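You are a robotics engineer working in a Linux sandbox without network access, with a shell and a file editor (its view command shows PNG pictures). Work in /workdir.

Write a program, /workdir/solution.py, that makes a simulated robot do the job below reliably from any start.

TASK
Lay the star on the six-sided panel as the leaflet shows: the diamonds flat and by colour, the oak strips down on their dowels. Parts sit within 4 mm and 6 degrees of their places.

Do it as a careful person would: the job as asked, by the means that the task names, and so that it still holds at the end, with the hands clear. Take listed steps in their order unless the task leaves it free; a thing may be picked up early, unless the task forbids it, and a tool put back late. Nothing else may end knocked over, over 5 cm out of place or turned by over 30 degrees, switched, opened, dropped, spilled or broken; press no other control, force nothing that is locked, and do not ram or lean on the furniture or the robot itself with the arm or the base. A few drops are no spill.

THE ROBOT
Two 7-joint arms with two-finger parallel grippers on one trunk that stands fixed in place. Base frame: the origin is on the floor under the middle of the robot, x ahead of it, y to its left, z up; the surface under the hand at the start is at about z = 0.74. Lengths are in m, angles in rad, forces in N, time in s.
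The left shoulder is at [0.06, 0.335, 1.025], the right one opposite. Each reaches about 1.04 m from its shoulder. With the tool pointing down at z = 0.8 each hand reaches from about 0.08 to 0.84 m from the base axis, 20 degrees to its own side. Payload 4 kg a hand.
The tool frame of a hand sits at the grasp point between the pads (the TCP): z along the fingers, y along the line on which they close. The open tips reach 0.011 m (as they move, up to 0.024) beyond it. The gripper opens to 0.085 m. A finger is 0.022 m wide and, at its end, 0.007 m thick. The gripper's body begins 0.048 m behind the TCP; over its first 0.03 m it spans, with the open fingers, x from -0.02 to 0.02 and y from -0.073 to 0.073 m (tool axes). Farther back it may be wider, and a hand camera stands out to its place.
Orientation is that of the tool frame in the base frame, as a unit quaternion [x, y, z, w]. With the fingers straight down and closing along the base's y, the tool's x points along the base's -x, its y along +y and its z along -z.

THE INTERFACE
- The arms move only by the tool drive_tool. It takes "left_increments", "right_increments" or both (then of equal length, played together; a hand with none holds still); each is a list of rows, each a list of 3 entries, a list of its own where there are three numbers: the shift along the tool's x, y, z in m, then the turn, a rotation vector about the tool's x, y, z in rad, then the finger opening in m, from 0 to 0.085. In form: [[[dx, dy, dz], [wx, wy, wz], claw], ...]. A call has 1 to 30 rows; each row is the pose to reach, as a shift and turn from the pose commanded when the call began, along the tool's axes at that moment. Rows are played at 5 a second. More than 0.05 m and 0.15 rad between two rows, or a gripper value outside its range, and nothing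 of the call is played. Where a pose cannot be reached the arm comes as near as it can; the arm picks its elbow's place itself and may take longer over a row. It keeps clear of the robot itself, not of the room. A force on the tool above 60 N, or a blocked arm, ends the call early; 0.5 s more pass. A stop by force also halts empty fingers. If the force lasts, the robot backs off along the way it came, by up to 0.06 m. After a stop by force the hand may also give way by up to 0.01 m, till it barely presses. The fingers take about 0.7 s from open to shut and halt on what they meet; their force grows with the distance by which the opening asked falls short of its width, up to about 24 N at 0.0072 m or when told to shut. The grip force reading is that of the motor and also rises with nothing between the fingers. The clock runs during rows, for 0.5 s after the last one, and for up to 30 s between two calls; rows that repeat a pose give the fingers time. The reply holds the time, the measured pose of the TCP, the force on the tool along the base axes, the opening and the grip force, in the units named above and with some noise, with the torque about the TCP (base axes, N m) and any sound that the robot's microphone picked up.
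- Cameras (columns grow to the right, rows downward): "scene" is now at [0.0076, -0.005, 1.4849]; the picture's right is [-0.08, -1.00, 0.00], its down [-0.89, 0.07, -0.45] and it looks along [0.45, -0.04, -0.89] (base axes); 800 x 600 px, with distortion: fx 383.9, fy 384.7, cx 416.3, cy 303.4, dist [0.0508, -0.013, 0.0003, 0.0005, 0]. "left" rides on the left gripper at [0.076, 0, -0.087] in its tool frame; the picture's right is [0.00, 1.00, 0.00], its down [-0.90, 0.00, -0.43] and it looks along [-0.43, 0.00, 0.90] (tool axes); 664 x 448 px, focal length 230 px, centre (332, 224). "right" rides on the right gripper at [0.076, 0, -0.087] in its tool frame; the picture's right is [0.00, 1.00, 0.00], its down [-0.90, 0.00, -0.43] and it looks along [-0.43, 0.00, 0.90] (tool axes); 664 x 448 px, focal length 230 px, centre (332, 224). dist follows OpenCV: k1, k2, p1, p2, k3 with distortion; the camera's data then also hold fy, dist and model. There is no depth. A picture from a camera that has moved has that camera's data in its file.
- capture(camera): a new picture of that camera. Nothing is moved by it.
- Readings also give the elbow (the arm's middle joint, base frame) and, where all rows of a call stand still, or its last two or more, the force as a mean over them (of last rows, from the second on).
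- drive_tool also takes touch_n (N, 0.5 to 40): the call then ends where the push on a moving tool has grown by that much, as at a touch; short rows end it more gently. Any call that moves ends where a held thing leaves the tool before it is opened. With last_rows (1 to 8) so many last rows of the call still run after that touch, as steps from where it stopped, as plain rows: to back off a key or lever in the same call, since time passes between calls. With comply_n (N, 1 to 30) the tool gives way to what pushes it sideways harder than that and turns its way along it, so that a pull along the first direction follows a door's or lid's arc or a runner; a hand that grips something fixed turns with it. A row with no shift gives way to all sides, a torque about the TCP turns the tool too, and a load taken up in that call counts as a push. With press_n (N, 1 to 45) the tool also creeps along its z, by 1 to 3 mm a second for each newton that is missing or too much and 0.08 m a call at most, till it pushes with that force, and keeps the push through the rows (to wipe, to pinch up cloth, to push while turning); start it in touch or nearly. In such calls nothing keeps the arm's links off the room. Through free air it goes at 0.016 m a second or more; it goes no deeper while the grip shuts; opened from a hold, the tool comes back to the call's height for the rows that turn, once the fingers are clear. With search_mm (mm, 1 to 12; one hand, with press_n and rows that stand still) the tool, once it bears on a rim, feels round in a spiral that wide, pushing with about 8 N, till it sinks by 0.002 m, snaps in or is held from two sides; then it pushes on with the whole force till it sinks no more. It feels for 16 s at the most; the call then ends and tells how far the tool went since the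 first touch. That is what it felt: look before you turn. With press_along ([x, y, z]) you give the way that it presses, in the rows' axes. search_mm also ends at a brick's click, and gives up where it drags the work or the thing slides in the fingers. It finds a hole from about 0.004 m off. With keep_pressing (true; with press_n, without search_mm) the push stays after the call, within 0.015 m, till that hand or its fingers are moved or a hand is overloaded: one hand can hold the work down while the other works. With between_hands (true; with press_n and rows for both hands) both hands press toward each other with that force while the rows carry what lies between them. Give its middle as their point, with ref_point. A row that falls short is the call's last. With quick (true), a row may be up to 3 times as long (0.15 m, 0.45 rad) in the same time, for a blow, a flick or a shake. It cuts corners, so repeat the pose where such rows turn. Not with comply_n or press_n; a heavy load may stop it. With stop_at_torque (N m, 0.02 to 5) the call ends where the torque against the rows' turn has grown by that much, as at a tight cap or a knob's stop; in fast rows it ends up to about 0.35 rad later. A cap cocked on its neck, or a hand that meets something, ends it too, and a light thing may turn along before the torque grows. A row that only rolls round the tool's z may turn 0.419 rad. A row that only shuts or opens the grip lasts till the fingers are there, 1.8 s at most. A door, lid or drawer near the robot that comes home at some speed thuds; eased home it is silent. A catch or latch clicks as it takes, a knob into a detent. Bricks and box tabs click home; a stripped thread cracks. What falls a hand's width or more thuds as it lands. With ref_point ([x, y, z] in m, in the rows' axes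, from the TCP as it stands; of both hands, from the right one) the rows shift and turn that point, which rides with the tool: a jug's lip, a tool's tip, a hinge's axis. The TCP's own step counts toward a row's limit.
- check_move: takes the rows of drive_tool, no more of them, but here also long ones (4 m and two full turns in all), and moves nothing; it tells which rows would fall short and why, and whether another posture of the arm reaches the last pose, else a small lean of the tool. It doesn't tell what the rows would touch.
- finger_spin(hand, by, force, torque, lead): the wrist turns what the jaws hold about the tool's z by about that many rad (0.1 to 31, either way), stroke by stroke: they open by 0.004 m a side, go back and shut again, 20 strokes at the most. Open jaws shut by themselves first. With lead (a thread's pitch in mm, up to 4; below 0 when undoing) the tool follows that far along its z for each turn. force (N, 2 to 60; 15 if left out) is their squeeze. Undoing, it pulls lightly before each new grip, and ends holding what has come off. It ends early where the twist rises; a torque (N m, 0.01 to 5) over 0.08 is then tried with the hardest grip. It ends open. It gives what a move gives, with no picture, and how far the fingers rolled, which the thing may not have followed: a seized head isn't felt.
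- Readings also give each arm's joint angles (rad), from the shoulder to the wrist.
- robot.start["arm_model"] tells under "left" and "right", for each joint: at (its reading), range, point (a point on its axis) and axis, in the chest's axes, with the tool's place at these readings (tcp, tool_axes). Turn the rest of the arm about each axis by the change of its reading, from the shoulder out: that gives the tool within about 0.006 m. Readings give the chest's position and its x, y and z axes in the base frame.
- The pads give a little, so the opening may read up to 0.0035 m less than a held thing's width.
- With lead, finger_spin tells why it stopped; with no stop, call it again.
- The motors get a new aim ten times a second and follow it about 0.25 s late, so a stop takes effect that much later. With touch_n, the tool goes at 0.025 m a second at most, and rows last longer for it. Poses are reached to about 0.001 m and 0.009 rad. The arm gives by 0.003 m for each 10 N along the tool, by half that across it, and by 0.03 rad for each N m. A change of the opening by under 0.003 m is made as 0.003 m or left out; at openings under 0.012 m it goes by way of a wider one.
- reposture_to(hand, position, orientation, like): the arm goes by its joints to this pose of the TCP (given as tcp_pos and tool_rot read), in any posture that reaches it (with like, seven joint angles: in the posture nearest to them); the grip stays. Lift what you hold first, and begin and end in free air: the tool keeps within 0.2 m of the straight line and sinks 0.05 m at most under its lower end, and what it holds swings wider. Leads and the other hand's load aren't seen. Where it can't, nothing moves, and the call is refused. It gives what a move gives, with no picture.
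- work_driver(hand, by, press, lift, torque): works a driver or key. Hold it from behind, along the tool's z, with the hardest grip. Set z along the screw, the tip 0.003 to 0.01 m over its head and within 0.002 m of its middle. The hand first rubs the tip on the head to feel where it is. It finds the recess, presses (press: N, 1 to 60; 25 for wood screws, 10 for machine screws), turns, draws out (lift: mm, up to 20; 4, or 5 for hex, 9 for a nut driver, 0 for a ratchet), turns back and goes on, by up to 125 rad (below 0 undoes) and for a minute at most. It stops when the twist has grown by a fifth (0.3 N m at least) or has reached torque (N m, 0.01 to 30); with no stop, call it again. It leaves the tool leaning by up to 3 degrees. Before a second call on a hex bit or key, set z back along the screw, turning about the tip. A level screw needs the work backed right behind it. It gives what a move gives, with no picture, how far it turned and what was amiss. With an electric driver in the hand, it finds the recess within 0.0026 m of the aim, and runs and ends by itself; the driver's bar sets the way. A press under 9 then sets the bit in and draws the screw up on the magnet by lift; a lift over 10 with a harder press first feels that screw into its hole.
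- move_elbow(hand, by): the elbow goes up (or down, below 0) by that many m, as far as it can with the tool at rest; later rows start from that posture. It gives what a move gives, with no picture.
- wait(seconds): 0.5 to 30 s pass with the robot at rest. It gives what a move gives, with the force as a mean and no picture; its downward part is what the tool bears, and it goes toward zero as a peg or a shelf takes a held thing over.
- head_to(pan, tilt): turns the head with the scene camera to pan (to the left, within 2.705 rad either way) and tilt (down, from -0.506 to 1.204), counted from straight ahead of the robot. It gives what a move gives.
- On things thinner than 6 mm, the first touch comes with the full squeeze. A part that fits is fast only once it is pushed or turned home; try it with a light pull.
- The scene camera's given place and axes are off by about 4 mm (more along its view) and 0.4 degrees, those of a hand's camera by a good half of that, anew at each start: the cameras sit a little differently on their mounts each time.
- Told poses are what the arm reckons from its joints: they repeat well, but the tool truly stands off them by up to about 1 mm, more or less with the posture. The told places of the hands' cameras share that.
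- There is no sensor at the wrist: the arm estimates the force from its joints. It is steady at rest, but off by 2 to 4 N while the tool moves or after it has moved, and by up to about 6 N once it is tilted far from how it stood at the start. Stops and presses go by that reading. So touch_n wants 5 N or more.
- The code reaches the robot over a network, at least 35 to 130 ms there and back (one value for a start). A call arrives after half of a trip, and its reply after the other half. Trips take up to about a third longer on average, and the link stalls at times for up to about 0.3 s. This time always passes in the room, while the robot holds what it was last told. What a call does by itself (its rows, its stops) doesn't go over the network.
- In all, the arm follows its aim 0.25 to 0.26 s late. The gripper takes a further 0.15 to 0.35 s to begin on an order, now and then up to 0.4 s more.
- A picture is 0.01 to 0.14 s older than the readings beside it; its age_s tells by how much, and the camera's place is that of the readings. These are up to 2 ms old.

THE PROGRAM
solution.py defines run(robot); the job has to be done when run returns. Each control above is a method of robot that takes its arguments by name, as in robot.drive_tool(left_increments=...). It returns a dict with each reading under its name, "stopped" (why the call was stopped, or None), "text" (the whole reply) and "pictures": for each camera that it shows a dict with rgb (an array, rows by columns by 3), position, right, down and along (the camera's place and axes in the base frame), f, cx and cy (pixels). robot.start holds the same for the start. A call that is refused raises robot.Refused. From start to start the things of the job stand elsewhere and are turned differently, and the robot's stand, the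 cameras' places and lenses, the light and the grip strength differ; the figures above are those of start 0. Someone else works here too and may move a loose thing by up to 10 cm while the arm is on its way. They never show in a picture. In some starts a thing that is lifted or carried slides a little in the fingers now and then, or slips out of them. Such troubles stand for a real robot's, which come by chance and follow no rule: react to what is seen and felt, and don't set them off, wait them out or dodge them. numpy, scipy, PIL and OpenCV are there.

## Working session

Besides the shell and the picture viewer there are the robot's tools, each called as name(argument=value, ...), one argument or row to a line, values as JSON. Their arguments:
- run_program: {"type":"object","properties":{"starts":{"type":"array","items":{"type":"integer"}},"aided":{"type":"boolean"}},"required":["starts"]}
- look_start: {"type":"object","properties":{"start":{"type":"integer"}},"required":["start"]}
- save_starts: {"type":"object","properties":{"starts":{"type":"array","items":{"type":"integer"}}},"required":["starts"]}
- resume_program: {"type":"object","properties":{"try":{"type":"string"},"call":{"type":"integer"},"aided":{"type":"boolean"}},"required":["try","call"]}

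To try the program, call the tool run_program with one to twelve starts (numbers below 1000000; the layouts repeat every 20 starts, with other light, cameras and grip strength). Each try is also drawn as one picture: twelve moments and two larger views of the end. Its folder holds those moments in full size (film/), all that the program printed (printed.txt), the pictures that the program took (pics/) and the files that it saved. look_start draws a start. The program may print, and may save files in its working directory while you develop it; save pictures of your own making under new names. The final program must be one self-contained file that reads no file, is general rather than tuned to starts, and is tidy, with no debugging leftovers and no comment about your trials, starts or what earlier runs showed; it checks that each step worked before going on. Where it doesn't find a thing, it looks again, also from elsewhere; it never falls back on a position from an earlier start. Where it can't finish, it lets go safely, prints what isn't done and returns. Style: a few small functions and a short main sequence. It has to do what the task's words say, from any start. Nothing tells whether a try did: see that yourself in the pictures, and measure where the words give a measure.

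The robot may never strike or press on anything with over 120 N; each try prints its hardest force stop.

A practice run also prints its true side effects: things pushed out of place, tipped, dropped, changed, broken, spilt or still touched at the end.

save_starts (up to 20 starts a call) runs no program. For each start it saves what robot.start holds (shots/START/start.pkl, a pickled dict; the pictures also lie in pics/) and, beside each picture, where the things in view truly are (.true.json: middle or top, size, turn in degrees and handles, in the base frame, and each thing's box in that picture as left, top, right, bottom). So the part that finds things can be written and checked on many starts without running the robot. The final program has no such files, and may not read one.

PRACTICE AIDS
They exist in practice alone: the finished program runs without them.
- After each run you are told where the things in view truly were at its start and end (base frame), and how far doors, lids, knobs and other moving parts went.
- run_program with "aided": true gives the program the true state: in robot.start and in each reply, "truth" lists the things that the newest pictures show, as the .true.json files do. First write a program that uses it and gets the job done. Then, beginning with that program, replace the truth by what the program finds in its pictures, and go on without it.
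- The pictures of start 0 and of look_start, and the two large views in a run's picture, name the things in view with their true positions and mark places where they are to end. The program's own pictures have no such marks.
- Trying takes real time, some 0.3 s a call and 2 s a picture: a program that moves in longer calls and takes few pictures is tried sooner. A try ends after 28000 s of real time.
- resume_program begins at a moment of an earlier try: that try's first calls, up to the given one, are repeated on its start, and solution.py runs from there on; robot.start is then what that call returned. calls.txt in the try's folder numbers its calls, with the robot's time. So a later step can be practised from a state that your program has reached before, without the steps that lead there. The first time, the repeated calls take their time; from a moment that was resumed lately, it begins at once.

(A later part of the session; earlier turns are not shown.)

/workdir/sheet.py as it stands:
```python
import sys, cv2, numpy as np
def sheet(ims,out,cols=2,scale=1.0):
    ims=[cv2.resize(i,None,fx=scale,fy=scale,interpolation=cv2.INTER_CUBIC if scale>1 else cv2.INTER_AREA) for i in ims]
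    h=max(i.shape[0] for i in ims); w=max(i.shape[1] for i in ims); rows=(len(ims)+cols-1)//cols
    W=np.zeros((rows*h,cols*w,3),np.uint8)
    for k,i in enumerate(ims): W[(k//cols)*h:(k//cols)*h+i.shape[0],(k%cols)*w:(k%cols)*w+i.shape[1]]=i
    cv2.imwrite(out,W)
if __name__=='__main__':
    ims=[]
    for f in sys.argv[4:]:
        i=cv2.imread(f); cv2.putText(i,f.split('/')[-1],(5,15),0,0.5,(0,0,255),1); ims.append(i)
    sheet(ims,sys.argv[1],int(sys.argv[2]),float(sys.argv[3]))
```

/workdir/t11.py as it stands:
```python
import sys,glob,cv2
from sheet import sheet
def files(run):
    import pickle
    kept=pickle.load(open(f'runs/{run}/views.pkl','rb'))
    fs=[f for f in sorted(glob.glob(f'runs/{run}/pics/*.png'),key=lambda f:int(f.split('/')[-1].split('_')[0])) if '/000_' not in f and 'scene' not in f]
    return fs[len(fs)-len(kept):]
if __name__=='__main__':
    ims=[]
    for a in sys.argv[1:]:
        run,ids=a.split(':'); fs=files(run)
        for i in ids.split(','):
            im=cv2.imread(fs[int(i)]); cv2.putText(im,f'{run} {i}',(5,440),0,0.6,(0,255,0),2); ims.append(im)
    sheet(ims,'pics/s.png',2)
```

```bash
cd /workdir; F='grep -v -E ^..(placed|panel)'; echo 63; sed -n '1036,1225p' runs/024_start63/log.txt | $F | cut -c1-180; echo 39; sed -n '1190,1400p' runs/024_start39/log.txt | $F | cut -c1-180
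```

```text
63
ROUND place 15 oak laid 15 loose 2 missing ['oak'] t 1776.5 cpu 393 [ 0.75  1.04 -0.02  0.65  0.02  1.45 -1.5 ]
  grasp 1.3288259724940605 -170.0 0.0029 [  0.   0.  25.   0.  -0. 180.]
  view 210 right 1787.7
   spot oak 0.51 [546.05 -73.73 755.    10.  ] 
  grasp 1.2269747852651849 -170.0 0.0036 [  0.   0.  25.   0.  -0. 180.]
  view 211 right 1791.8
   holes [14.75 15.54]
  measure oak [549.99 -73.07 756.3   -1.83  -0.26   8.9 ] roll -90 fit 0.83
   edges oak [(101, 0.87), (62, 0.78)] colour 124 0.98
  grasp 0.8841972018353752 -171.0 0.0035 [ -0.   0.  26.   0.  -0. 180.]
Looking again: the fingers met something
  view 212 right 1800.1
  view 213 right 1802.0
ROUND place 15 oak laid 15 loose 2 missing ['oak'] t 1802.0 cpu 404 [ 0.72  0.89 -0.21  0.98  0.18  1.28 -0.74]
  grasp 1.3600837915422703 -170.0 0.0043 [  0.   0.  25.   0.  -0. 180.]
  view 214 right 1812.4
   spot oak 0.49 [548.04 -73.6  755.    10.  ] 
  grasp 1.3600837915422703 -170.0 0.0037 [  0.   0.  25.   0.  -0. 180.]
  view 215 right 1816.5
   holes [23.11 18.87]
  measure oak [549.98 -73.04 756.27  -2.01  -0.38   8.94] roll -90 fit 0.83
   edges oak [(101, 0.86), (62, 0.78)] colour 124 0.98
  grasp 1.0170610556304749 -171.0 0.0035 [  0.   0.  26.   0.  -0. 180.]
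Looking again: the fingers met something
  view 216 right 1825.0
  view 217 right 1826.8
   spot oak 0.31 [601.95  -9.61 767.22 -60.  ] 
ROUND place 15 oak laid 15 loose 3 missing ['oak'] t 1826.8 cpu 416 [ 0.72  0.89 -0.21  0.99  0.18  1.27 -0.74]
  grasp 2.9120414924504754 120.0 0.0077 [ 15.   0.  25.   0.  -0. 180.]
  view 218 left 1843.9
   spot oak 0.67 [599.95  -5.61 785.22 -60.  ] 
  grasp 1.1895221093419701 120.0 0.0092 [ -0.  -0.  25.   0.  -0. 180.]
  view 219 left 1848.0
   holes [0.59 0.42 0.94 0.55]
  measure oak [600.5   -1.67 783.54   0.08   0.56 -60.05] roll 0 fit 0.88
   edges oak [(107, 0.9), (87, 0.85)] colour 124 1.0
  grasp 1.1892781640939547 120.0 0.0075 [  0.   0.  25.   0.  -0. 180.]
  gripped 0.0158 [ 0.59  0.23 -0.46  0.23  0.4   0.05]
DROPPED oak [571.4   38.8  828.1    0.15  -0.15 147.73] [ 39.73 -43.99  41.38]
Looking again: dropped on purpose
  view 220 left 1864.0
  view 221 left 1865.8
   spot oak 0.43 [587.74  22.48 766.67 -45.  ] 
ROUND place 15 oak laid 15 loose 3 missing ['oak'] t 1865.8 cpu 428 [ 0.45  0.62  0.11  1.5  -0.07  1.02  0.24]
  grasp 12.427865301336041 135.0 -0.0073 [  0.   0.  25.   0.  -0. 180.]
  view 222 left 1876.7
   spot oak 0.68 [585.74  16.48 784.67 -45.  ] 
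  grasp 2.108638491958914 135.0 0.0092 [  0.   0.  25.   0.  -0. 180.]
  view 223 left 1880.8
   holes [0.61 0.41 0.86 0.48]
  measure oak [586.52  18.9  784.49   0.4   -0.17 -45.77] roll 0 fit 0.83
   edges oak [(116, 0.87), (87, 0.81)] colour 124 1.0
  grasp 2.1047836133020548 134.0 0.0091 [ -0.   0.  25.   0.  -0. 180.]
  gripped 0.0158 [-0.02 -0.41 -0.01  0.15  0.06  0.28]
  view 224 left 1891.3
  view 225 left 1893.0
  hold [-0.11  0.22  0.44 -0.01  0.09 -0.16] z 25.0 [65.58 25.68 31.08 64.3  54.99 43.52 11.49] 0.0158   edges oak [(70, 0.87)]
  down [0. 0.] [ 0.39 -0.06 -6.6  -0.04 -0.08 -0.28] entry 11.0 0.012
  pressed -0.25
  view 226 left 1914.1
  view 227 left 1915.9
ROUND place 16 oak laid 16 loose 2 missing ['oak'] t 1915.9 cpu 439 [ 0.79  0.77  0.38  1.25 -0.28  1.17 -0.93]
  grasp 0.7005711984951886 -170.0 0.0038 [  0.   0.  25.   0.  -0. 180.]
  view 228 right 1933.3
   spot oak 0.51 [545.74 -73.52 755.    10.  ] 
  grasp 0.7005711984951886 -170.0 0.0035 [  0.   0.  25.   0.  -0. 180.]
  view 229 right 1937.5
   holes [22.89 11.31]
  measure oak [549.92 -73.2  756.18  -1.85  -0.42   9.03] roll -90 fit 0.85
   edges oak [(101, 0.86), (62, 0.83)] colour 124 0.98
  grasp 0.4451571571157122 9.0 0.0036 [ 0.  0. 26.  0. -0. -0.]
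Looking again: the fingers met something
  view 230 right 1951.5
  view 231 right 1953.3
ROUND place 16 oak laid 16 loose 2 missing ['oak'] t 1953.3 cpu 451 [ 0.57  1.18 -0.82  0.51  0.75  1.59  2.2 ]
  grasp 0.7013114389745607 -170.0 0.0056 [  0.   0.  25.   0.  -0. 180.]
  view 232 right 1968.6
   spot oak 0.49 [551.74 -73.57 755.    10.  ] 
  grasp 0.7013114389745607 -170.0 0.0043 [  0.   0.  25.   0.  -0. 180.]
  view 233 right 1972.8
   holes [14.75 19.34]
  measure oak [550.05 -72.95 756.52  -1.93  -0.54   8.99] roll -90 fit 0.85
   edges oak [(101, 0.85), (62, 0.86)] colour 124 0.96
  grasp 0.4449507794618285 9.0 0.0035 [ 0.  0. 26. -0. -0.  0.]
Looking again: the fingers met something
  view 234 right 1986.7
  view 235 right 1988.6
39
ROUND place 17 oak laid 17 loose 1 missing ['oak'] t 2010.8 cpu 543 [ 1.05  0.86  0.6   1.15 -0.47  1.27 -0.99]
  view 235 left 2026.8
  view 236 left 2034.1
  view 237 right 2045.8
   spot oak 0.49 [553.16 -78.18 754.3   35.  ] 
  view 238 right 2052.7
  grasp 4.326010154859688 -145.0 -0.001 [  0.   0.  25.   0.  -0. 180.]
  view 239 right 2062.8
Looking again: the part is not where it was
  view 240 right 2068.6
  view 241 right 2070.4
ROUND place 17 oak laid 17 loose 1 missing ['oak'] t 2070.4 cpu 575 [ 1.09  0.69  0.5   1.46 -0.35  1.09  0.09]
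  view 242 left 2085.5
  view 243 left 2091.9
  view 244 right 2103.2
   spot oak 0.5 [553.16 -80.18 754.3   30.  ] 
  view 245 right 2110.0
  grasp 4.041489165975927 -145.0 -0.0007 [  0.   0.  25.   0.  -0. 180.]
  view 246 right 2119.7
Looking again: the part is not where it was
  view 247 right 2125.3
  view 248 right 2127.1
   spot oak 0.31 [551.46 -79.34 754.3   35.  ] 
ROUND place 17 oak laid 17 loose 2 missing [] t 2127.1 cpu 604 [ 0.84  0.65  0.07  1.45 -0.05  1.04 -0.14]
  grasp 4.413466965148616 -145.0 -0.0009 [  0.   0.  25.   0.  -0. 180.]
  view 249 right 2136.5
Looking again: the part is not where it was
  view 250 right 2141.9
  view 251 right 2143.7
ROUND place 17 oak laid 17 loose 1 missing ['oak'] t 2143.7 cpu 616 [ 0.85  0.65  0.09  1.45 -0.07  1.04 -0.14]
  view 252 left 2159.6
  view 253 left 2166.9
  view 254 right 2178.5
   spot oak 0.48 [555.16 -78.18 754.3   35.  ] 
  view 255 right 2185.1
  grasp 4.045516556606256 35.0 -0.0006 [ 0.  0. 25. -0. -0.  0.]
  view 256 left 2196.4
   spot oak 0.39 [545.16 -84.18 754.3   35.  ] 
  grasp 4.0036146756940685 35.0 -0.0006 [ 0.  0. 25. -0. -0.  0.]
  view 257 left 2200.7
   holes [0.37 0.37 0.64 0.23]
  measure oak [ 546.79  -83.37  755.27    1.09   -1.56 -146.6 ] roll 0 fit 0.78
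   edges oak [(116, 0.82), (87, 0.7)] colour 124 1.0
  grasp 3.6263075017582382 213.0 0.0002 [ 0.  0. 25.  0. -0.  0.]
Looking again: the fingers met something
  view 258 left 2213.8
  view 259 left 2215.7
ROUND place 17 oak laid 17 loose 1 missing ['oak'] t 2215.7 cpu 649 [ 1.04  0.57  0.59  1.71 -0.37  0.98 -0.9 ]
  view 260 left 2232.2
  view 261 left 2239.3
  view 262 right 2251.0
   spot oak 0.49 [553.16 -80.18 754.3   30.  ] 
  view 263 right 2257.6
  grasp 4.711400714794289 -145.0 -0.0012 [  0.   0.  25.   0.  -0. 180.]
  view 264 right 2267.2
Looking again: the part is not where it was
  view 265 right 2272.1
  view 266 right 2273.9
ROUND place 17 oak laid 17 loose 1 missing ['oak'] t 2273.9 cpu 679 [ 0.69  0.67 -0.18  1.44  0.13  1.04 -0.29]
  view 267 left 2288.2
  view 268 left 2294.9
  view 269 right 2305.7
   spot oak 0.49 [555.16 -76.18 754.3   35.  ] 
  view 270 right 2311.8
  grasp 4.462250666213436 -145.0 -0.0007 [  0.   0.  25.   0.  -0. 180.]
  view 271 right 2321.1
Looking again: the part is not where it was
  view 272 right 2326.0
  view 273 right 2327.8
   spot oak 0.3 [551.42 -79.49 754.3   35.  ] 
ROUND place 17 oak laid 17 loose 2 missing [] t 2327.8 cpu 707 [ 0.52  0.71 -0.48  1.44  0.35  1.08 -0.46]
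  grasp 4.823749376229724 -145.0 -0.0009 [  0.  -0.  25.   0.  -0. 180.]
  view 274 right 2337.7
Looking again: the part is not where it was
  view 275 right 2342.6
  view 276 right 2344.4
```

```bash
cd /workdir; F='grep -v -E ^..(placed|panel|grasp)'; sed -n '1150,1460p' runs/024_start31/log.txt | $F | cut -c1-150
```

```text
  hold [-1.4   0.17  2.85  0.09  0.07 -1.05] z 23.9 [ 54.47 -13.98 -10.7   57.55  41.77  39.09  44.1 ] 0.0413   edges cream [(71, 0.77)]
  down [0. 0.] [-0.24  0.61 -3.67 -0.19  0.3   0.31] entry 11.0 0.012
  pressed -0.23
  view 220 right 1949.5
  view 221 right 1951.5
ROUND place 15 oak laid 15 loose 4 missing ['oak'] t 1951.5 cpu 611 [-0.28  1.   -1.28  1.49  0.96  1.37  0.4 ]
  view 222 right 1961.0
   spot oak 0.31 [ 657.56 -480.86  755.      5.  ] 
Looking again: the part is not where it was
  view 223 right 1967.6
  view 224 right 1969.5
ROUND place 15 oak laid 15 loose 4 missing ['oak'] t 1969.5 cpu 623 [-0.26  1.   -1.27  1.46  0.96  1.38  0.53]
  view 225 right 1980.8
Looking again: the part is not where it was
  view 226 right 1987.0
  view 227 right 1988.9
   spot cream 0.49 [ 467.71 -162.05  767.17   25.  ] 
ROUND place 15 oak laid 15 loose 4 missing ['oak'] t 1988.9 cpu 633 [-0.35  0.87 -1.34  1.83  0.91  1.23  0.29]
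  view 228 right 2000.8
   spot cream 0.56 [ 467.71 -162.05  767.17   25.  ] 
  view 229 right 2005.7
  measure cream [ 467.75 -160.84  769.6    -0.5     2.34   24.59] roll 0 fit 0.81
   edges cream [(66, 0.82), (60, 0.81)] colour 120 0.58
Looking again: it is a laid part that looks different in the glare
  view 230 right 2009.2
  view 231 right 2011.1
   spot cream 0.6 [ 467.72 -161.84  766.74   25.  ] 
ROUND place 15 oak laid 15 loose 4 missing ['oak'] t 2011.1 cpu 645 [-0.06  0.74 -1.03  1.72  0.7   1.1  -0.76]
  view 232 right 2022.4
   spot oak 0.36 [ 579.72 -163.84  766.74   85.  ] 
Looking again: the part is not where it was
  view 233 right 2028.7
  view 234 right 2030.6
   spot cream 0.4 [ 465.69 -162.13  767.02   25.  ] 
   spot cream 0.28 [517.69 -94.13 776.02  25.  ] 
ROUND place 15 oak laid 15 loose 4 missing ['oak'] t 2030.6 cpu 655 [ 0.02  0.73 -0.93  1.65  0.65  1.1  -1.05]
  view 235 left 2046.0
Looking again: the part is not where it was
  view 236 left 2051.8
  view 237 left 2053.7
ROUND place 15 oak laid 15 loose 2 missing ['oak'] t 2053.7 cpu 667 [ 0.82  0.95  0.29  0.85 -0.24  1.36  1.06]
  view 238 left 2066.3
  view 239 left 2073.8
  view 240 right 2085.3
  view 241 right 2091.9
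   spot oak 0.29 [ 601.4  -340.25  755.    -90.  ] 
  view 242 right 2101.6
Looking again: the part is not where it was
  view 243 right 2107.8
  view 244 right 2109.8
   spot cream 0.28 [ 291.61 -103.74  755.     25.  ] 
   spot cream 0.51 [ 467.61 -161.74  767.12   25.  ] 
ROUND place 15 oak laid 15 loose 4 missing ['oak'] t 2109.8 cpu 699 [-0.36  0.92 -1.4   1.83  0.95  1.28  0.25]
  view 245 left 2124.9
  view 246 left 2132.2
  view 247 right 2144.1
   spot oak 0.28 [ 657.4  -482.25  755.      5.  ] 
  view 248 right 2151.6
   spot oak 0.29 [ 601.4  -340.25  755.    -90.  ] 
  view 249 right 2163.9
   spot oak 0.35 [ 579.61 -163.74  767.12   85.  ] 
Looking again: the part is not where it was
  view 250 right 2170.3
  view 251 right 2172.2
   spot cream 0.54 [ 467.57 -162.16  767.08   25.  ] 
ROUND place 15 oak laid 15 loose 5 missing ['oak'] t 2172.2 cpu 732 [ 0.    0.76 -0.98  1.64  0.69  1.12 -1.08]
  view 252 right 2184.5
Looking again: the part is not where it was
  view 253 right 2190.6
  view 254 right 2192.5
   spot cream 0.47 [ 467.43 -161.71  767.02   25.  ] 
ROUND place 15 oak laid 15 loose 4 missing ['oak'] t 2192.5 cpu 743 [-0.35  0.89 -1.36  1.83  0.93  1.25  0.28]
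  view 255 left 2207.6
  view 256 left 2214.2
  view 257 right 2225.2
  view 258 right 2231.6
   spot oak 0.29 [ 601.4  -340.25  755.    -90.  ] 
  view 259 right 2240.1
Looking again: the part is not where it was
  view 260 right 2246.0
  view 261 right 2247.9
   spot cream 0.54 [ 467.61 -162.16  766.88   25.  ] 
   spot cream 0.37 [517.61 -92.16 766.88  25.  ] 
ROUND place 15 oak laid 15 loose 5 missing ['oak'] t 2247.9 cpu 771 [-0.35  0.89 -1.36  1.83  0.93  1.25  0.27]
  view 262 left 2261.9
  view 263 left 2268.6
  view 264 right 2279.3
  view 265 right 2286.2
   spot oak 0.33 [ 609.4  -344.25  755.    -90.  ] 
  view 266 right 2295.0
Looking again: the part is not where it was
  view 267 right 2300.9
  view 268 right 2302.8
   spot cream 0.49 [ 467.51 -161.84  767.11   25.  ] 
ROUND place 15 oak laid 15 loose 4 missing ['oak'] t 2302.8 cpu 800 [-0.35  0.89 -1.37  1.83  0.93  1.26  0.28]
  view 269 left 2316.7
  view 270 left 2323.5
  view 271 right 2334.4
  view 272 right 2341.2
   spot oak 0.3 [ 601.4  -340.25  755.    -90.  ] 
  view 273 right 2349.8
Looking again: the part is not where it was
  view 274 right 2355.6
  view 275 right 2357.5
   spot cream 0.57 [ 467.57 -161.96  767.1    25.  ] 
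   spot cream 0.34 [517.57 -91.96 767.1   25.  ] 
```

```bash
cd /workdir; python3 t11.py 024_start63:228,229 024_start39:238,239 024_start31:222,242
```

```text
(no output)
```

View /workdir/pics/s.png

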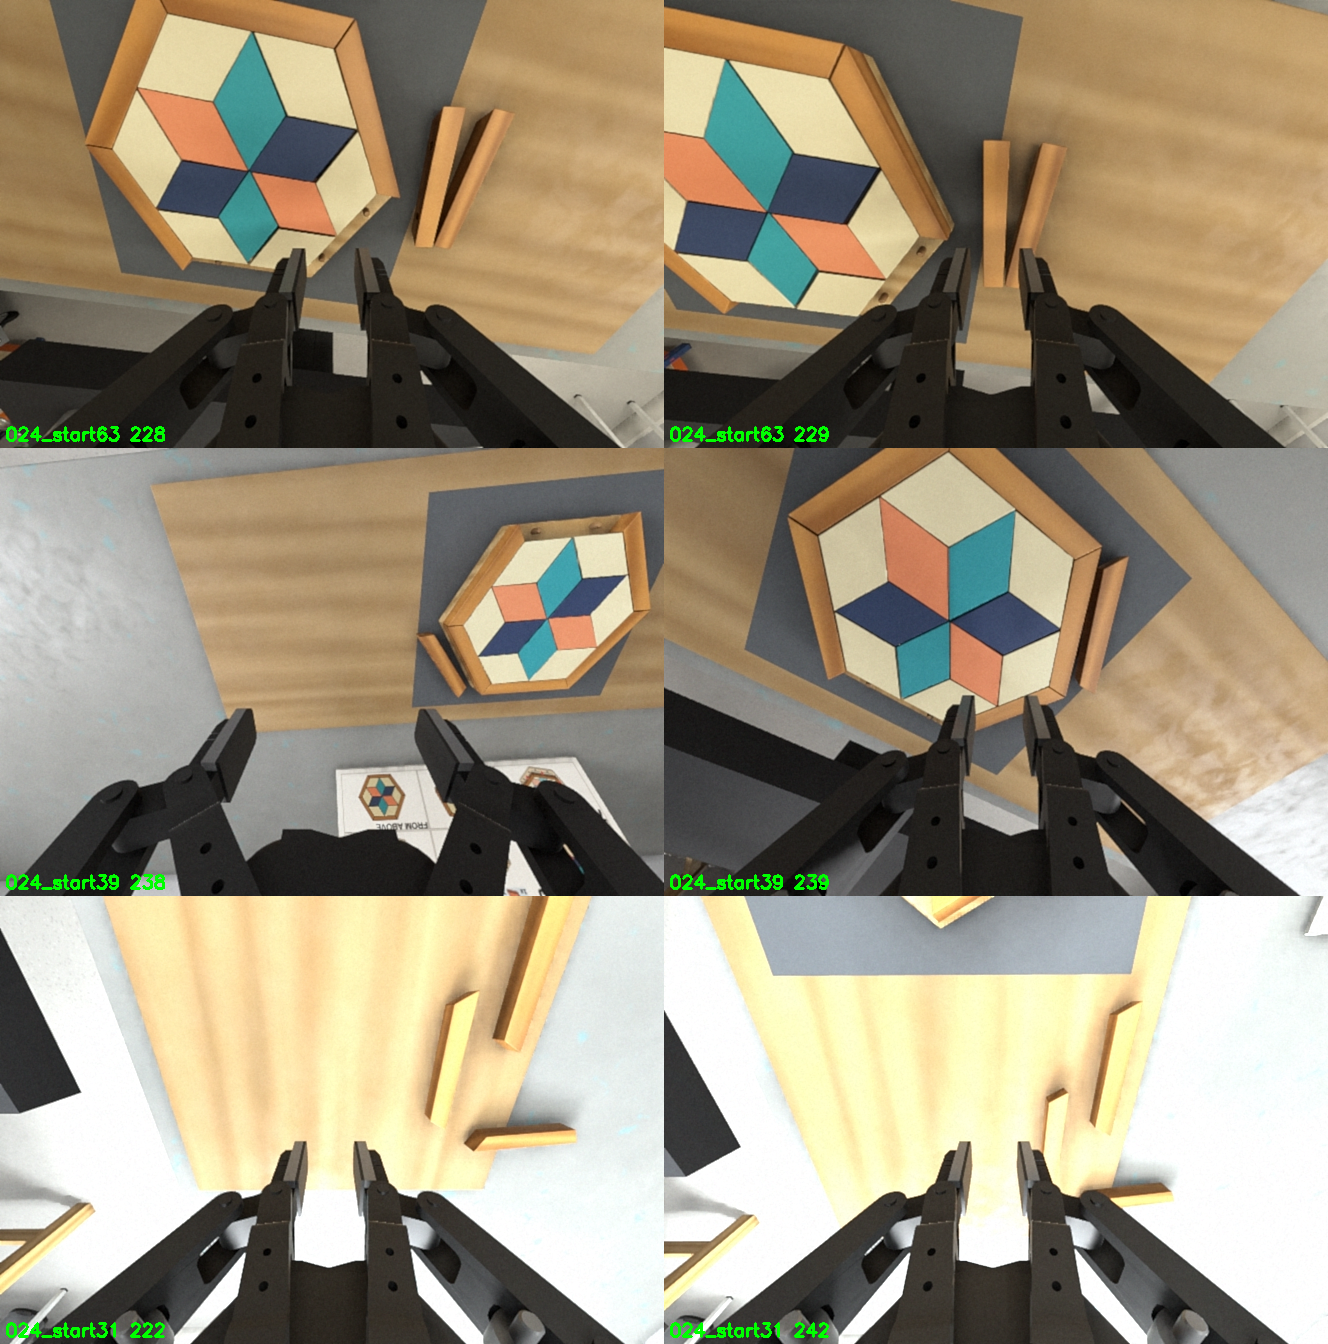

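```bash
cd /workdir && ls && cat build.sh && wc -l src/* && cat src/a_geom.py src/b_vision.py
```

```text
build.sh
cols.pkl
dbg.py
e1.py
e2.py
e3.py
e4.py
e5.py
e6.py
ed.py
exp1.py
exp2.py
exp3.py
exp4.py
lib.py
lib0.py
m1.py
m2.py
m3.py
meas.pkl
mk16.py
mk_meas.py
o0.txt
o1.txt
old
panels.pkl
pics
runs
sheet.py
shots
solution.py
src
start0
stats.py
summ.py
t1.py
t10.py
t11.py
t12.py
t13.py
t14.py
t15.py
t16.py
t17.py
t18.py
t2.py
t3.py
t4.py
t5.py
t6.py
t7.py
t8.py
t9.py
tilted.pkl
x.npy
cd /workdir
cat src/[a-g]_*.py src/dev.py > lib.py
if [ "$1" = final ]; then cat src/[a-g]_*.py | grep -v '#DBG$' > solution.py; else cp lib.py solution.py; fi
python3 -c "import solution"
  128 src/a_geom.py
  146 src/b_vision.py
  113 src/c_parts.py
   91 src/d_hand.py
   25 src/dev.py
  277 src/e_bench.py
  217 src/f_handling.py
  109 src/g_main.py
 1106 total
"""Lays the star top of the plant stand, step by step as its leaflet shows."""
from collections import Counter
from contextlib import suppress
from dataclasses import dataclass
from itertools import product

import cv2
import numpy as np
from scipy.spatial.transform import Rotation

inv, norm = np.linalg.inv, np.linalg.norm


# ---------------------------------------------------------------- geometry (metres, degrees, 4 x 4 poses)

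def frame(x=0.0, y=0.0, z=0.0, rx=0.0, ry=0.0, rz=0.0):
    """The pose with this shift and this rotation vector."""
    pose = np.eye(4)
    pose[:3, :3] = cv2.Rodrigues(np.radians([rx, ry, rz]))[0]
    pose[:3, 3] = x, y, z
    return pose


def numbers(pose):
    """The six numbers from which frame() builds this pose."""
    return np.r_[pose[:3, 3], Rotation.from_matrix(pose[:3, :3]).as_rotvec(degrees=True)]


def apply(pose, points):
    return np.asarray(points) @ pose[:3, :3].T + pose[:3, 3]


def yaw_of(pose):
    return np.degrees(np.arctan2(pose[1, 0], pose[0, 0]))


def tilt_of(pose):
    return np.degrees(np.arccos(np.clip(pose[2, 2], -1, 1)))


def levelled(pose, most=0.0):
    """The pose with its tilt cut down to at most so much."""
    axis = np.cross(pose[:3, 2], [0, 0, 1])
    turn = axis / (norm(axis) + 1e-9) * max(tilt_of(pose) - most, 0)
    return frame(*pose[:3, 3], *turn) @ frame(*-pose[:3, 3]) @ pose


def apart(a, b):
    """The level distance between two poses."""
    return norm(a[:2, 3] - b[:2, 3])


def ramp(value, low, high):
    return np.clip((value - low) / (high - low), 0, 1)


class Prism:
    """A convex upright solid, with sample points along its edges."""

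    def __init__(self, outline, low, high):
        self.outline = np.array(outline, float)
        n = len(outline)
        top, foot = np.c_[outline, np.full(n, high)], np.c_[outline, np.full(n, low)]
        sides = np.cross(np.roll(top, -1, 0) - top, [0, 0, 1])
        self.corners = np.r_[top, foot]
        self.normals = np.r_[sides / norm(sides, axis=1)[:, None], [[0, 0, 1], [0, 0, -1]]]
        self.offsets = (self.corners @ self.normals.T).max(0)
        points, along, faces = [], [], []
        for i in range(n):
            j = (i + 1) % n
            for a, b, pair in (top[i], top[j], (i, n)), (foot[i], foot[j], (i, n + 1)), (top[j], foot[j], (i, j)):
                count = int(np.sqrt(norm(b - a)) * 70)
                points += list(np.linspace(a, b, count + 2)[1:-1])
                along += [(b - a) / norm(b - a)] * count
                faces += [pair] * count
        self.points, self.along, self.faces = np.array(points), np.array(along), np.array(faces)
        self.on_rim = self.faces[:, 1] == n
        self.rim = self.points[self.on_rim]

    def distance(self, pose, points):
        """How far each point lies outside the solid (below 0: inside)."""
        return (apply(inv(pose), points) @ self.normals.T - self.offsets).max(-1)

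    def hides(self, pose, eye, points, margin):
        """Which points the solid, grown by the margin, hides from the eye."""
        back = inv(pose)
        start = apply(back, eye)
        rate = (apply(back, points) - start) @ self.normals.T + 1e-12
        reach = (self.offsets + margin - self.normals @ start) / rate
        return np.where(rate < 0, reach, 0).max(1) < np.where(rate > 0, reach, 1).min(1).clip(None, 1)


def box(x, ys, low, high):
    return Prism([(-x, min(ys)), (x, min(ys)), (x, max(ys)), (-x, max(ys))], low, high)


# ---------------------------------------------------------------- the kit and the gripper

THICK = 0.016
BROAD = 0.0408      # a diamond's width from side to side
DOWEL_HEIGHT = 0.008
PANEL = Prism([apply(frame(rz=30 + 60 * k), [0.1147, 0, 0])[:2] for k in range(6)], -0.012, 0)
DIAMOND = Prism([(0.0353, 0.0204), (-0.0118, 0.0204), (-0.0353, -0.0204), (0.0118, -0.0204)], -THICK / 2, THICK / 2)
ON_EDGE = Prism([(0.0353, 0.008), (-0.0118, 0.008), (-0.0118, -0.008), (0.0353, -0.008)], 0, BROAD / 2)    # its top then
STRIP = Prism([(0.057, 0.008), (-0.057, 0.008), (-0.0478, -0.008), (0.0478, -0.008)], -THICK / 2, THICK / 2)
DOWN = frame(ry=180)
CAMERA_PLACE = 0.076, 0, -0.087
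ARM, WRIST = 0.726, 0.33    # from the shoulder to the wrist with the elbow a little bent, and on to the pads
POSTURE = [-0.3, 0.4, -0.4, 1.7, 0.2, 1.1, 2.0]    # joint angles with the elbow up and the wrist free to turn


def shape_of(kind):
    return {"panel": PANEL, "oak": STRIP}.get(kind, DIAMOND)


def tip_reach(width):
    """How far the fingertips reach beyond the tool's centre at this opening."""
    return np.interp(width, [0.02, 0.041, 0.06, 0.085], [0.024, 0.023, 0.0195, 0.011])


def fingers(width):
    """The two fingers as boxes in the tool's frame."""
    tip = tip_reach(width)
    tiers = (0.011, 0.0075, tip), (0.013, 0.014, tip - 0.02), (0.02, 0.035, tip - 0.04)
    return [box(x, (s * width / 2, s * (width / 2 + thick)), -0.06, end) for x, thick, end in tiers for s in (1, -1)]


PALM = box(0.02, (-0.075, 0.075), -0.1, -0.045)


# ---------------------------------------------------------------- seeing

class View:
    """A picture with its camera. The mount corrects the camera's told place; the tool's fingers hide part of it."""

    def __init__(self, picture, mount=np.eye(4), grey=(1, 1, 1), tool=None, width=0.0):
        self.told = frame(*picture["position"])
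        axes = np.c_[picture["right"], picture["down"], picture["along"]]
        self.told[:3, :3] = Rotation.from_matrix(axes).as_matrix()
        self.pose, self.grey = self.told @ mount, np.array(grey, np.float32)
        self.focal = np.array([picture["f"], picture.get("fy", picture["f"])])
        self.centre = np.array([picture["cx"], picture["cy"]]) - 0.5
        self.radial = picture.get("dist", [0, 0])[:2]
        self.image = cv2.GaussianBlur(picture["rgb"].astype(np.float32), (0, 0), 0.6)
        self.tool = tool
        self.hiders = [] if tool is None else [(solid, tool, 0.001) for solid in [PALM, *fingers(width)]]

    def pixels(self, local):
        flat = local[..., :2] / np.maximum(local[..., 2:], 0.01)
        r2 = np.minimum((flat ** 2).sum(-1, keepdims=True), 3)
        return flat * (1 + self.radial[0] * r2 + self.radial[1] * r2 ** 2) * self.focal + self.centre

    def project(self, points):
        return self.pixels(apply(inv(self.pose), points))

    def sample(self, uv):
        uv = np.array(uv, np.float32, ndmin=3)
        return cv2.remap(self.image, uv[..., 0], uv[..., 1], cv2.INTER_LINEAR, borderMode=cv2.BORDER_REPLICATE)

    def sees(self, points, hiders=()):
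        uv = self.project(points)
        seen = ((uv > 4) & (uv < np.array(self.image.shape[1::-1]) - 5)).all(1)
        for solid, pose, margin in [*self.hiders, *hiders]:
            seen[seen] = ~solid.hides(pose, self.pose[:3, 3], points[seen], margin)
        return seen

    def colours(self, points, hiders=()):
        """The colours of those points that can be seen."""
        return self.sample(self.project(points))[0][self.sees(points, hiders)]


def likeness(rgb, grey, kind):
    """How well colours fit a kind of part, from 0 to 1, given the camera's grey."""
    red, green, blue = np.moveaxis(np.log(rgb / grey + 3), -1, 0)
    redder, yellower = red - green, green - blue
    teal, orange = ramp(-redder, 0.25, 0.45), ramp(redder - 0.6 * yellower, 0.1, 0.16)
    if kind == "cream":
        pale = np.maximum(ramp(yellower, 0.08, 0.13), ramp(rgb[..., 1], 235, 250))
        return pale * ramp(-yellower, -0.33, -0.27) * ramp(-redder, -0.17, -0.12) * (1 - teal)
    return {"teal": teal, "orange": orange, "blue": ramp(-yellower, 0.08, 0.17) * (1 - teal),
            "oak": ramp(redder + yellower, 0.6, 0.74) * (1 - orange), "panel": ramp(rgb.max(-1), 60, 150)}[kind]


def spot(view, kinds, centre, half, hiders=(), cell=0.002, on_edge=False):
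    """Rough poses of things whose tops lie in a level square: (score, kind, pose), best first."""
    ticks = np.arange(-half, half, cell)
    grid = np.stack(np.meshgrid(ticks, ticks, 0.0, indexing="ij"), -1)[:, :, 0] + centre
    seen = view.sees(grid.reshape(-1, 3), hiders).reshape(grid.shape[:2])
    rgb = view.sample(view.project(grid))
    down, right = np.gradient(np.log(rgb + 30), axis=(0, 1))
    edges = ((down + 1j * right) ** 2).sum(-1)
    edges = edges / (abs(edges) + 0.003) * cv2.erode(seen.astype(np.uint8), None)
    layers = [cv2.GaussianBlur(part.astype(np.float32), (0, 0), 0.8) for part in (edges.real, edges.imag)]
    found = []
    for kind in kinds:
        shape = ON_EDGE if on_edge else shape_of(kind)
        colour = (likeness(rgb, view.grey, kind) * seen).astype(np.float32)
        yaws = np.arange(-18, 18) * {PANEL: 60, ON_EDGE: 360}.get(shape, 180) / 36
        scores = np.array([match_outline(layers, colour, shape, yaw, cell) for yaw in yaws])
        best = scores.max(0)
        for i, j in np.argwhere((best > 0.15) & (best == cv2.dilate(best, np.ones((11, 11))))):
            top = frame(*grid[i, j], rz=yaws[scores[:, i, j].argmax()])
            found.append((best[i, j], kind, top @ frame(z=-shape.corners[0, 2], rx=90 * on_edge)))
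    return sorted(found, key=lambda item: -item[0])


def match_outline(layers, colour, shape, yaw, cell):
    """At every cell, how well the top face, turned so, meets edges along its rim and its colour within."""
    turn = frame(rz=yaw)
    radius = int(norm(shape.outline, axis=1).max() / cell) + 2
    cells = np.rint(apply(turn, shape.rim)[:, :2] / cell).astype(int) + radius
    along = apply(turn, shape.along[shape.on_rim])
    wanted = np.zeros((2 * radius + 1,) * 2, complex)
    np.add.at(wanted, tuple(cells.T), -(along[:, 0] + 1j * along[:, 1]) ** 2 / len(cells))
    face = cv2.fillConvexPoly(np.zeros(wanted.shape, np.float32), cv2.convexHull(cells[:, ::-1].astype(np.int32)), 1)
    real, imaginary, inside = (cv2.filter2D(layer, -1, kernel, borderType=cv2.BORDER_CONSTANT) for layer, kernel in
                               zip([*layers, colour], (wanted.real, wanted.imag, face / face.sum())))
    return (real + imaginary) * inside


def match_edges(view, shape, seen_as, reach, hiders):
    """For a shape posed in the camera's frame: its edge points in sight, their normals in the picture,
    the picture's edges within reach of them, and how clear these are."""
    eye = inv(seen_as)[:3, 3]
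    breadth = (shape.normals @ eye - shape.offsets) / (eye @ eye) * view.focal[0] * THICK
    keep = (breadth[shape.faces] > 1.5).any(1)
    keep[keep] = view.sees(apply(view.pose @ seen_as, shape.points[keep]), hiders)
    points = shape.points[keep]
    if len(points) == 0:
        return points, points[:, :2], points[:, :2], points[:, 0]
    uv = view.pixels(apply(seen_as, points))
    along = view.pixels(apply(seen_as, points + 0.001 * shape.along[keep])) - uv
    along /= norm(along, axis=1)[:, None] + 1e-9
    across = along[:, ::-1] * [-1, 1]
    steps = np.arange(-reach - 1, reach + 1.01, 0.5)
    line = uv[:, None] + steps[:, None] * across[:, None]
    profile = sum(view.sample(line + k * along[:, None]) for k in (-1.3, 0, 1.3)) / 3
    slope = norm(profile[:, 2:] - profile[:, :-2], axis=2) / (profile[:, 1:-1].max(2) + 60)
    before, mid, after = slope[:, :-2], slope[:, 1:-1], slope[:, 2:]
    peaks = np.where((mid >= before) & (mid > after), np.minimum(mid, 0.08 + 0.1 * mid), 0)
    peaks *= np.exp(-(steps[2:-2] / reach) ** 2)
    at = np.arange(len(points)), peaks.argmax(1)
    shift = steps[2:-2][at[1]] + 0.25 * ((before - after) / (before - 2 * mid + after - 1e-9))[at].clip(-1, 1)
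    return points, across, uv + shift[:, None] * across, ramp(mid[at], 0.015, 0.05) * (peaks[at] > 0)


def fit_edges(sights, spread, reaches):
    """Finds the unknowns that lay shapes' edges on those in the pictures, and how well each edge point then fits.

    A sight is (view, shape, a function from the unknowns to the shape's pose in the camera's frame, hiders).
    The spread says how far each unknown is expected to lie from 0; the reaches are search widths in pixels."""
    spread = np.array(spread, float)
    x = np.zeros(len(spread))

    def misses(values):
        return np.concatenate([((view.pixels(apply(model(values), points)) - edge) * across).sum(1)
                               for (view, _, model, _), (points, across, edge, _) in zip(sights, matches)])

    for reach in reaches:
        matches = [match_edges(view, shape, model(x), reach, hiders) for view, shape, model, hiders in sights]
        clear, miss = np.concatenate([match[3] for match in matches]), misses(x)
        slopes = np.array([(misses(x + 0.01 * step) - miss) / 0.01 for step in np.diag(spread)])
        change = np.zeros(len(x))
        for scale in reach / np.array([2, 4, 5, 5]):
            weighted = slopes * clear / (1 + ((miss + change @ slopes) / scale) ** 2) / (reach / 2) ** 2
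            change = np.linalg.solve(weighted @ slopes.T + np.eye(len(x)), -weighted @ miss - x / spread)
        x = x + change * spread
    return x, clear * np.exp(-(misses(x) / 0.9) ** 2)


def fit_pose(views, shape, guess, spread, hiders=(), reaches=(6, 4, 2.5, 2)):
    sights = [(view, shape, lambda x, seen=inv(view.pose) @ guess: seen @ frame(*x), hiders) for view in views]
    x, fits = fit_edges(sights, spread, reaches)
    return guess @ frame(*x), fits
```

```bash
cd /workdir && cat src/c_parts.py src/d_hand.py
```

```text
# ---------------------------------------------------------------- telling how a part lies

@dataclass(eq=False)
class Part:
    kind: str
    pose: np.ndarray
    echoes: tuple = ()      # other poses in which the same thing was spotted

    @property
    def shape(self):
        return shape_of(self.kind)

    @property
    def width(self):
        return THICK if self.kind == "oak" or self.roll % 180 else BROAD

    @property
    def height(self):
        return BROAD if self.kind != "oak" and self.roll % 180 else THICK

    @property
    def roll(self):
        """The quarter turns about its x, which runs along a side, that bring the face now on top to +z."""
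        return max((0, 90, 180, -90), key=lambda angle: (self.pose @ frame(rx=angle))[2, 2])

    @property
    def upright(self):
        return self.pose @ frame(rx=self.roll)

    @property
    def twins(self):
        """The poses that amount to the same."""
        return [self.pose] if self.kind == "oak" else [self.pose, self.pose @ frame(rz=180)]

    def count_near(self, poses):
        return sum(apart(self.pose, pose) < 0.025 for pose in poses)


def merit(fits):
    return (fits - 0.35).sum()


def best_fit(views, shape, guesses, spread, hiders, reaches=(8, 5, 3, 2)):
    """The pose and the fits of the best edge fit from several guesses."""
    trials = [fit_pose(views, shape, guess, spread, hiders, reaches) for guess in guesses]
    return max(trials, key=lambda trial: merit(trial[1]))


def has_edges(views, part, hiders=()):
    """Whether every view shows the part's edges where they should be."""
    fits = [fit_pose([view], part.shape, part.pose, np.full(6, 1e-4), hiders, (2,))[1] for view in views]
    print('   edges', part.kind, [(len(f), round(float(f.sum() / max(len(f), 1)), 2)) for f in fits], end='')  #DBG
    return all(fit.sum() >= 0.35 * len(fit) for fit in fits) and sum(map(np.sum, fits)) > 20


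def shows(views, part, hiders):
    """Whether the part is really there, by its edges and by the colour of its upper face, glare apart."""
    face = apply(part.upright, (part.shape if part.height == THICK else ON_EDGE).rim * [0.5, 0.6, 1])
    colours = [(view.colours(face, hiders), view.grey) for view in views]
    like = np.concatenate([likeness(rgb[(rgb.max(1) < 250) | (part.kind == "cream")], grey, part.kind) for rgb, grey in colours])
    sharp = has_edges(views, part, hiders)  #DBG
    print(' colour', len(like), round(float(like.sum() / max(len(like), 1)), 2))  #DBG
    return sharp and like.sum() >= 0.2 * len(like)  #DBG
    return has_edges(views, part, hiders) and like.sum() >= 0.2 * len(like)


def hole_marks(view, pose):
    """For each hole of a strip that should be in sight, how uneven the wood is there."""
    sight = apply(inv(pose), view.pose[:3, 3])
    patch = np.array([[(x, y, -THICK / 2) for x in np.linspace(-0.008, 0.008, 17)] for y in (-0.002, 0, 0.002)])
    for hole in apply(pose, [patch - [0.03, 0, 0], patch + [0.03, 0, 0]]):
        if -sight[2] > 0.2 * norm(sight) and view.sees(hole.reshape(-1, 3)).all():
            shade = np.log(view.sample(view.project(hole)).mean(-1) + 10)
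            yield np.std(shade - np.linspace(shade[:, 0], shade[:, -1], 17).T)


def search_pose(views, part, hiders):
    """Fits a part spotted in the first view, from ever more guesses until its edges agree with all views."""
    starts, dice = [part.pose, *part.echoes], np.random.default_rng(0)
    turns = [frame(rx=angle) for angle in ((0, 90, 180, -90) if part.kind == "oak" else (0, 0))]
    spread = np.array([0.003, 0.003, 0.003, 18, 10 if part.kind == "oak" else 18, 5])
    pose = part.pose
    for attempt in range(6 + 5 * len(starts)):
        start, scatter = starts[attempt % len(starts)], 1.3 * (attempt > 0)
        ray = start[:3, 3] - views[0].pose[:3, 3]
        wide = [frame(*ray / ray[2] * rise) @ start @ frame(*dice.normal(0, scatter, 6) * spread) @ turn
                for rise in np.linspace(-0.009, 0.027, 5) for turn in turns]
        found = best_fit(views, part.shape, wide, 1.3 * spread, hiders, (14, 10, 7, 5, 3, 2))[0]
        for _ in range(3):
            near = [found @ frame(*dice.normal(0, 0.5, 6) * spread) @ turn for turn in turns]
            found = best_fit(views, part.shape, [found, *near], spread, hiders)[0]
        pose, fits = best_fit(views, part.shape, [pose, found], spread, hiders, (3, 2))
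        if fits.sum() > 0.75 * len(fits):
            break
    return pose, fits


def measure(views, part, hiders):
    """The exact pose of a part spotted in the first view, or None. A strip's -z is the face with the holes."""
    pose, fits = search_pose(views, part, hiders)

    def aptness(side):
        marks = [mark for view in views for mark in hole_marks(view, side.pose) if part.kind == "oak"]
        print('   holes', np.array(marks) * 100) if marks else 0  #DBG
        holes = sum(mark - (0.15 if side.roll == 180 else 0.04) for mark in marks)
        return holes + side.upright[2, 2] + 0.001 * side.pose[2, 2]

    flip = frame(ry=180) if part.kind == "oak" else frame(rz=60) @ frame(rx=180)    # it has the same outline either way
    found = max(Part(part.kind, pose), Part(part.kind, pose @ flip), key=aptness)
    print('  measure', part.kind, mm(found.upright), 'roll', found.roll, 'fit', round(fits.sum() / max(len(fits), 1), 2))  #DBG
    return found.pose if fits.sum() > 0.5 * len(fits) and shows(views, found, hiders) else None


# ---------------------------------------------------------------- moving

class Trouble(Exception):
    """A step did not work; the job looks again and retries."""


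class Hand:
    def __init__(self, robot, side):
        self.robot, self.side, self.reply = robot, side, robot.start
        self.sign = 1 if side == "left" else -1
        self.shoulder = np.array([0.06, self.sign * 0.335, 1.025])
        self.opening, self.mount, self.grey = 0.085, np.eye(4), np.ones(3)
        self.ready = False      # whether its camera has been calibrated
        self.cramped = True     # whether the arm may be in a posture that hinders it
        self.held = None        # the part between the fingers, posed in the tool's frame

    def read(self, name):
        return np.array(self.reply[f"{self.side}_{name}"])

    @property
    def pose(self):
        pose = frame(*self.read("tcp_pos"))
        pose[:3, :3] = Rotation.from_quat(self.read("tool_rot")).as_matrix()
        return pose

    def heading(self, pose):
        """The way the camera faces, counted within the wrist's one turn of travel."""
        return self.sign * ((self.sign * yaw_of(pose @ DOWN) + 60) % 360 - 60)

    def strain(self, pose):
        """How ill the pose suits the wrist, whose travel is shorter far out on the hand's own side."""
        turned = self.sign * self.heading(pose)
        spare = min(turned + 36 - 135 * max(self.sign * pose[1, 3] - 0.22, 0), 277 - turned)
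        return abs(turned - 80) / 200 + max(20 - spare, 0) / 10 + 20 * (spare < 0)

    def lean(self, pose):
        """The turn towards the shoulder that the tool needs for the arm to reach this far."""
        inward = self.shoulder - apply(pose, [0, 0, 0.02])
        far, axis = norm(inward), np.cross(inward, pose[:3, 2])
        cosines = -pose[:3, 2] @ inward / far, (far ** 2 + WRIST ** 2 - ARM ** 2) / (2 * far * WRIST)
        angle, allowed = np.degrees(np.arccos(np.clip(cosines, -1, 1)))
        return max(angle - allowed, 0) * axis / (norm(axis) + 1e-9)

    def reachable(self, pose):
        pads = apply(pose, [0, 0, 0.02])
        return frame(*pads, *self.lean(pose)) @ frame(*-pads) @ pose

    def path(self, goals, step):
        """Poses along straight lines through the goals, never turning through the wrist's stop."""
        def unwrapped(pose):
            heading = self.heading(pose)
            return np.r_[pose[:3, 3], numbers(frame(rz=-heading) @ pose @ DOWN)[3:], heading]

        corners, poses = [unwrapped(pose) for pose in (self.pose, *map(self.reachable, goals))], []
        for start, end in zip(corners, corners[1:]):
            way = end - start
            count = int(max(norm(way[:3]) / step, (norm(way[3:6]) + abs(way[6])) / 7.5)) + 1
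            poses += [frame(*p[:3], rz=p[6]) @ frame(0, 0, 0, *p[3:6]) @ DOWN
                      for p in np.linspace(start, end, count + 1)[1:]]
        return poses

    def move(self, *goals, step=0.04, dwell=1, **options):
        """Drives through the goals, leaning where they are far; False if the hand was stopped or fell short."""
        origin, poses = self.pose, self.path(goals, step)
        poses += poses[-1:] * dwell
        for chunk in np.array_split(np.array(poses), (len(poses) + 22) // 23):
            rows = [numbers(inv(origin) @ pose) for pose in chunk]
            rows = [[row[:3].tolist(), np.radians(row[3:]).tolist(), float(self.opening)] for row in rows]
            self.reply = self.robot.drive_tool(**{f"{self.side}_increments": rows}, **options)
            origin = chunk[-1]
            left_over = numbers(inv(self.pose) @ origin)
            if self.reply["stopped"] or norm(left_over[:3]) > 0.008 or norm(left_over[3:]) > 3:
                log_short(self, origin, options)  #DBG
                return False
        return True

    def grip(self, opening):
        self.opening = opening
        self.move(self.pose, dwell=4)

    def holds(self):
        return self.opening == 0 and self.read("width") > 0.008

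    def look(self):
        """A view from the hand's camera, placed by the tool so that both share the arm's error."""
        picture = self.robot.capture(camera=self.side)["pictures"][self.side]
        picture = dict(picture, position=apply(self.pose, CAMERA_PLACE))
        keep(picture, self)  #DBG
        return View(picture, self.mount, self.grey, self.pose, float(self.read("width")))
```

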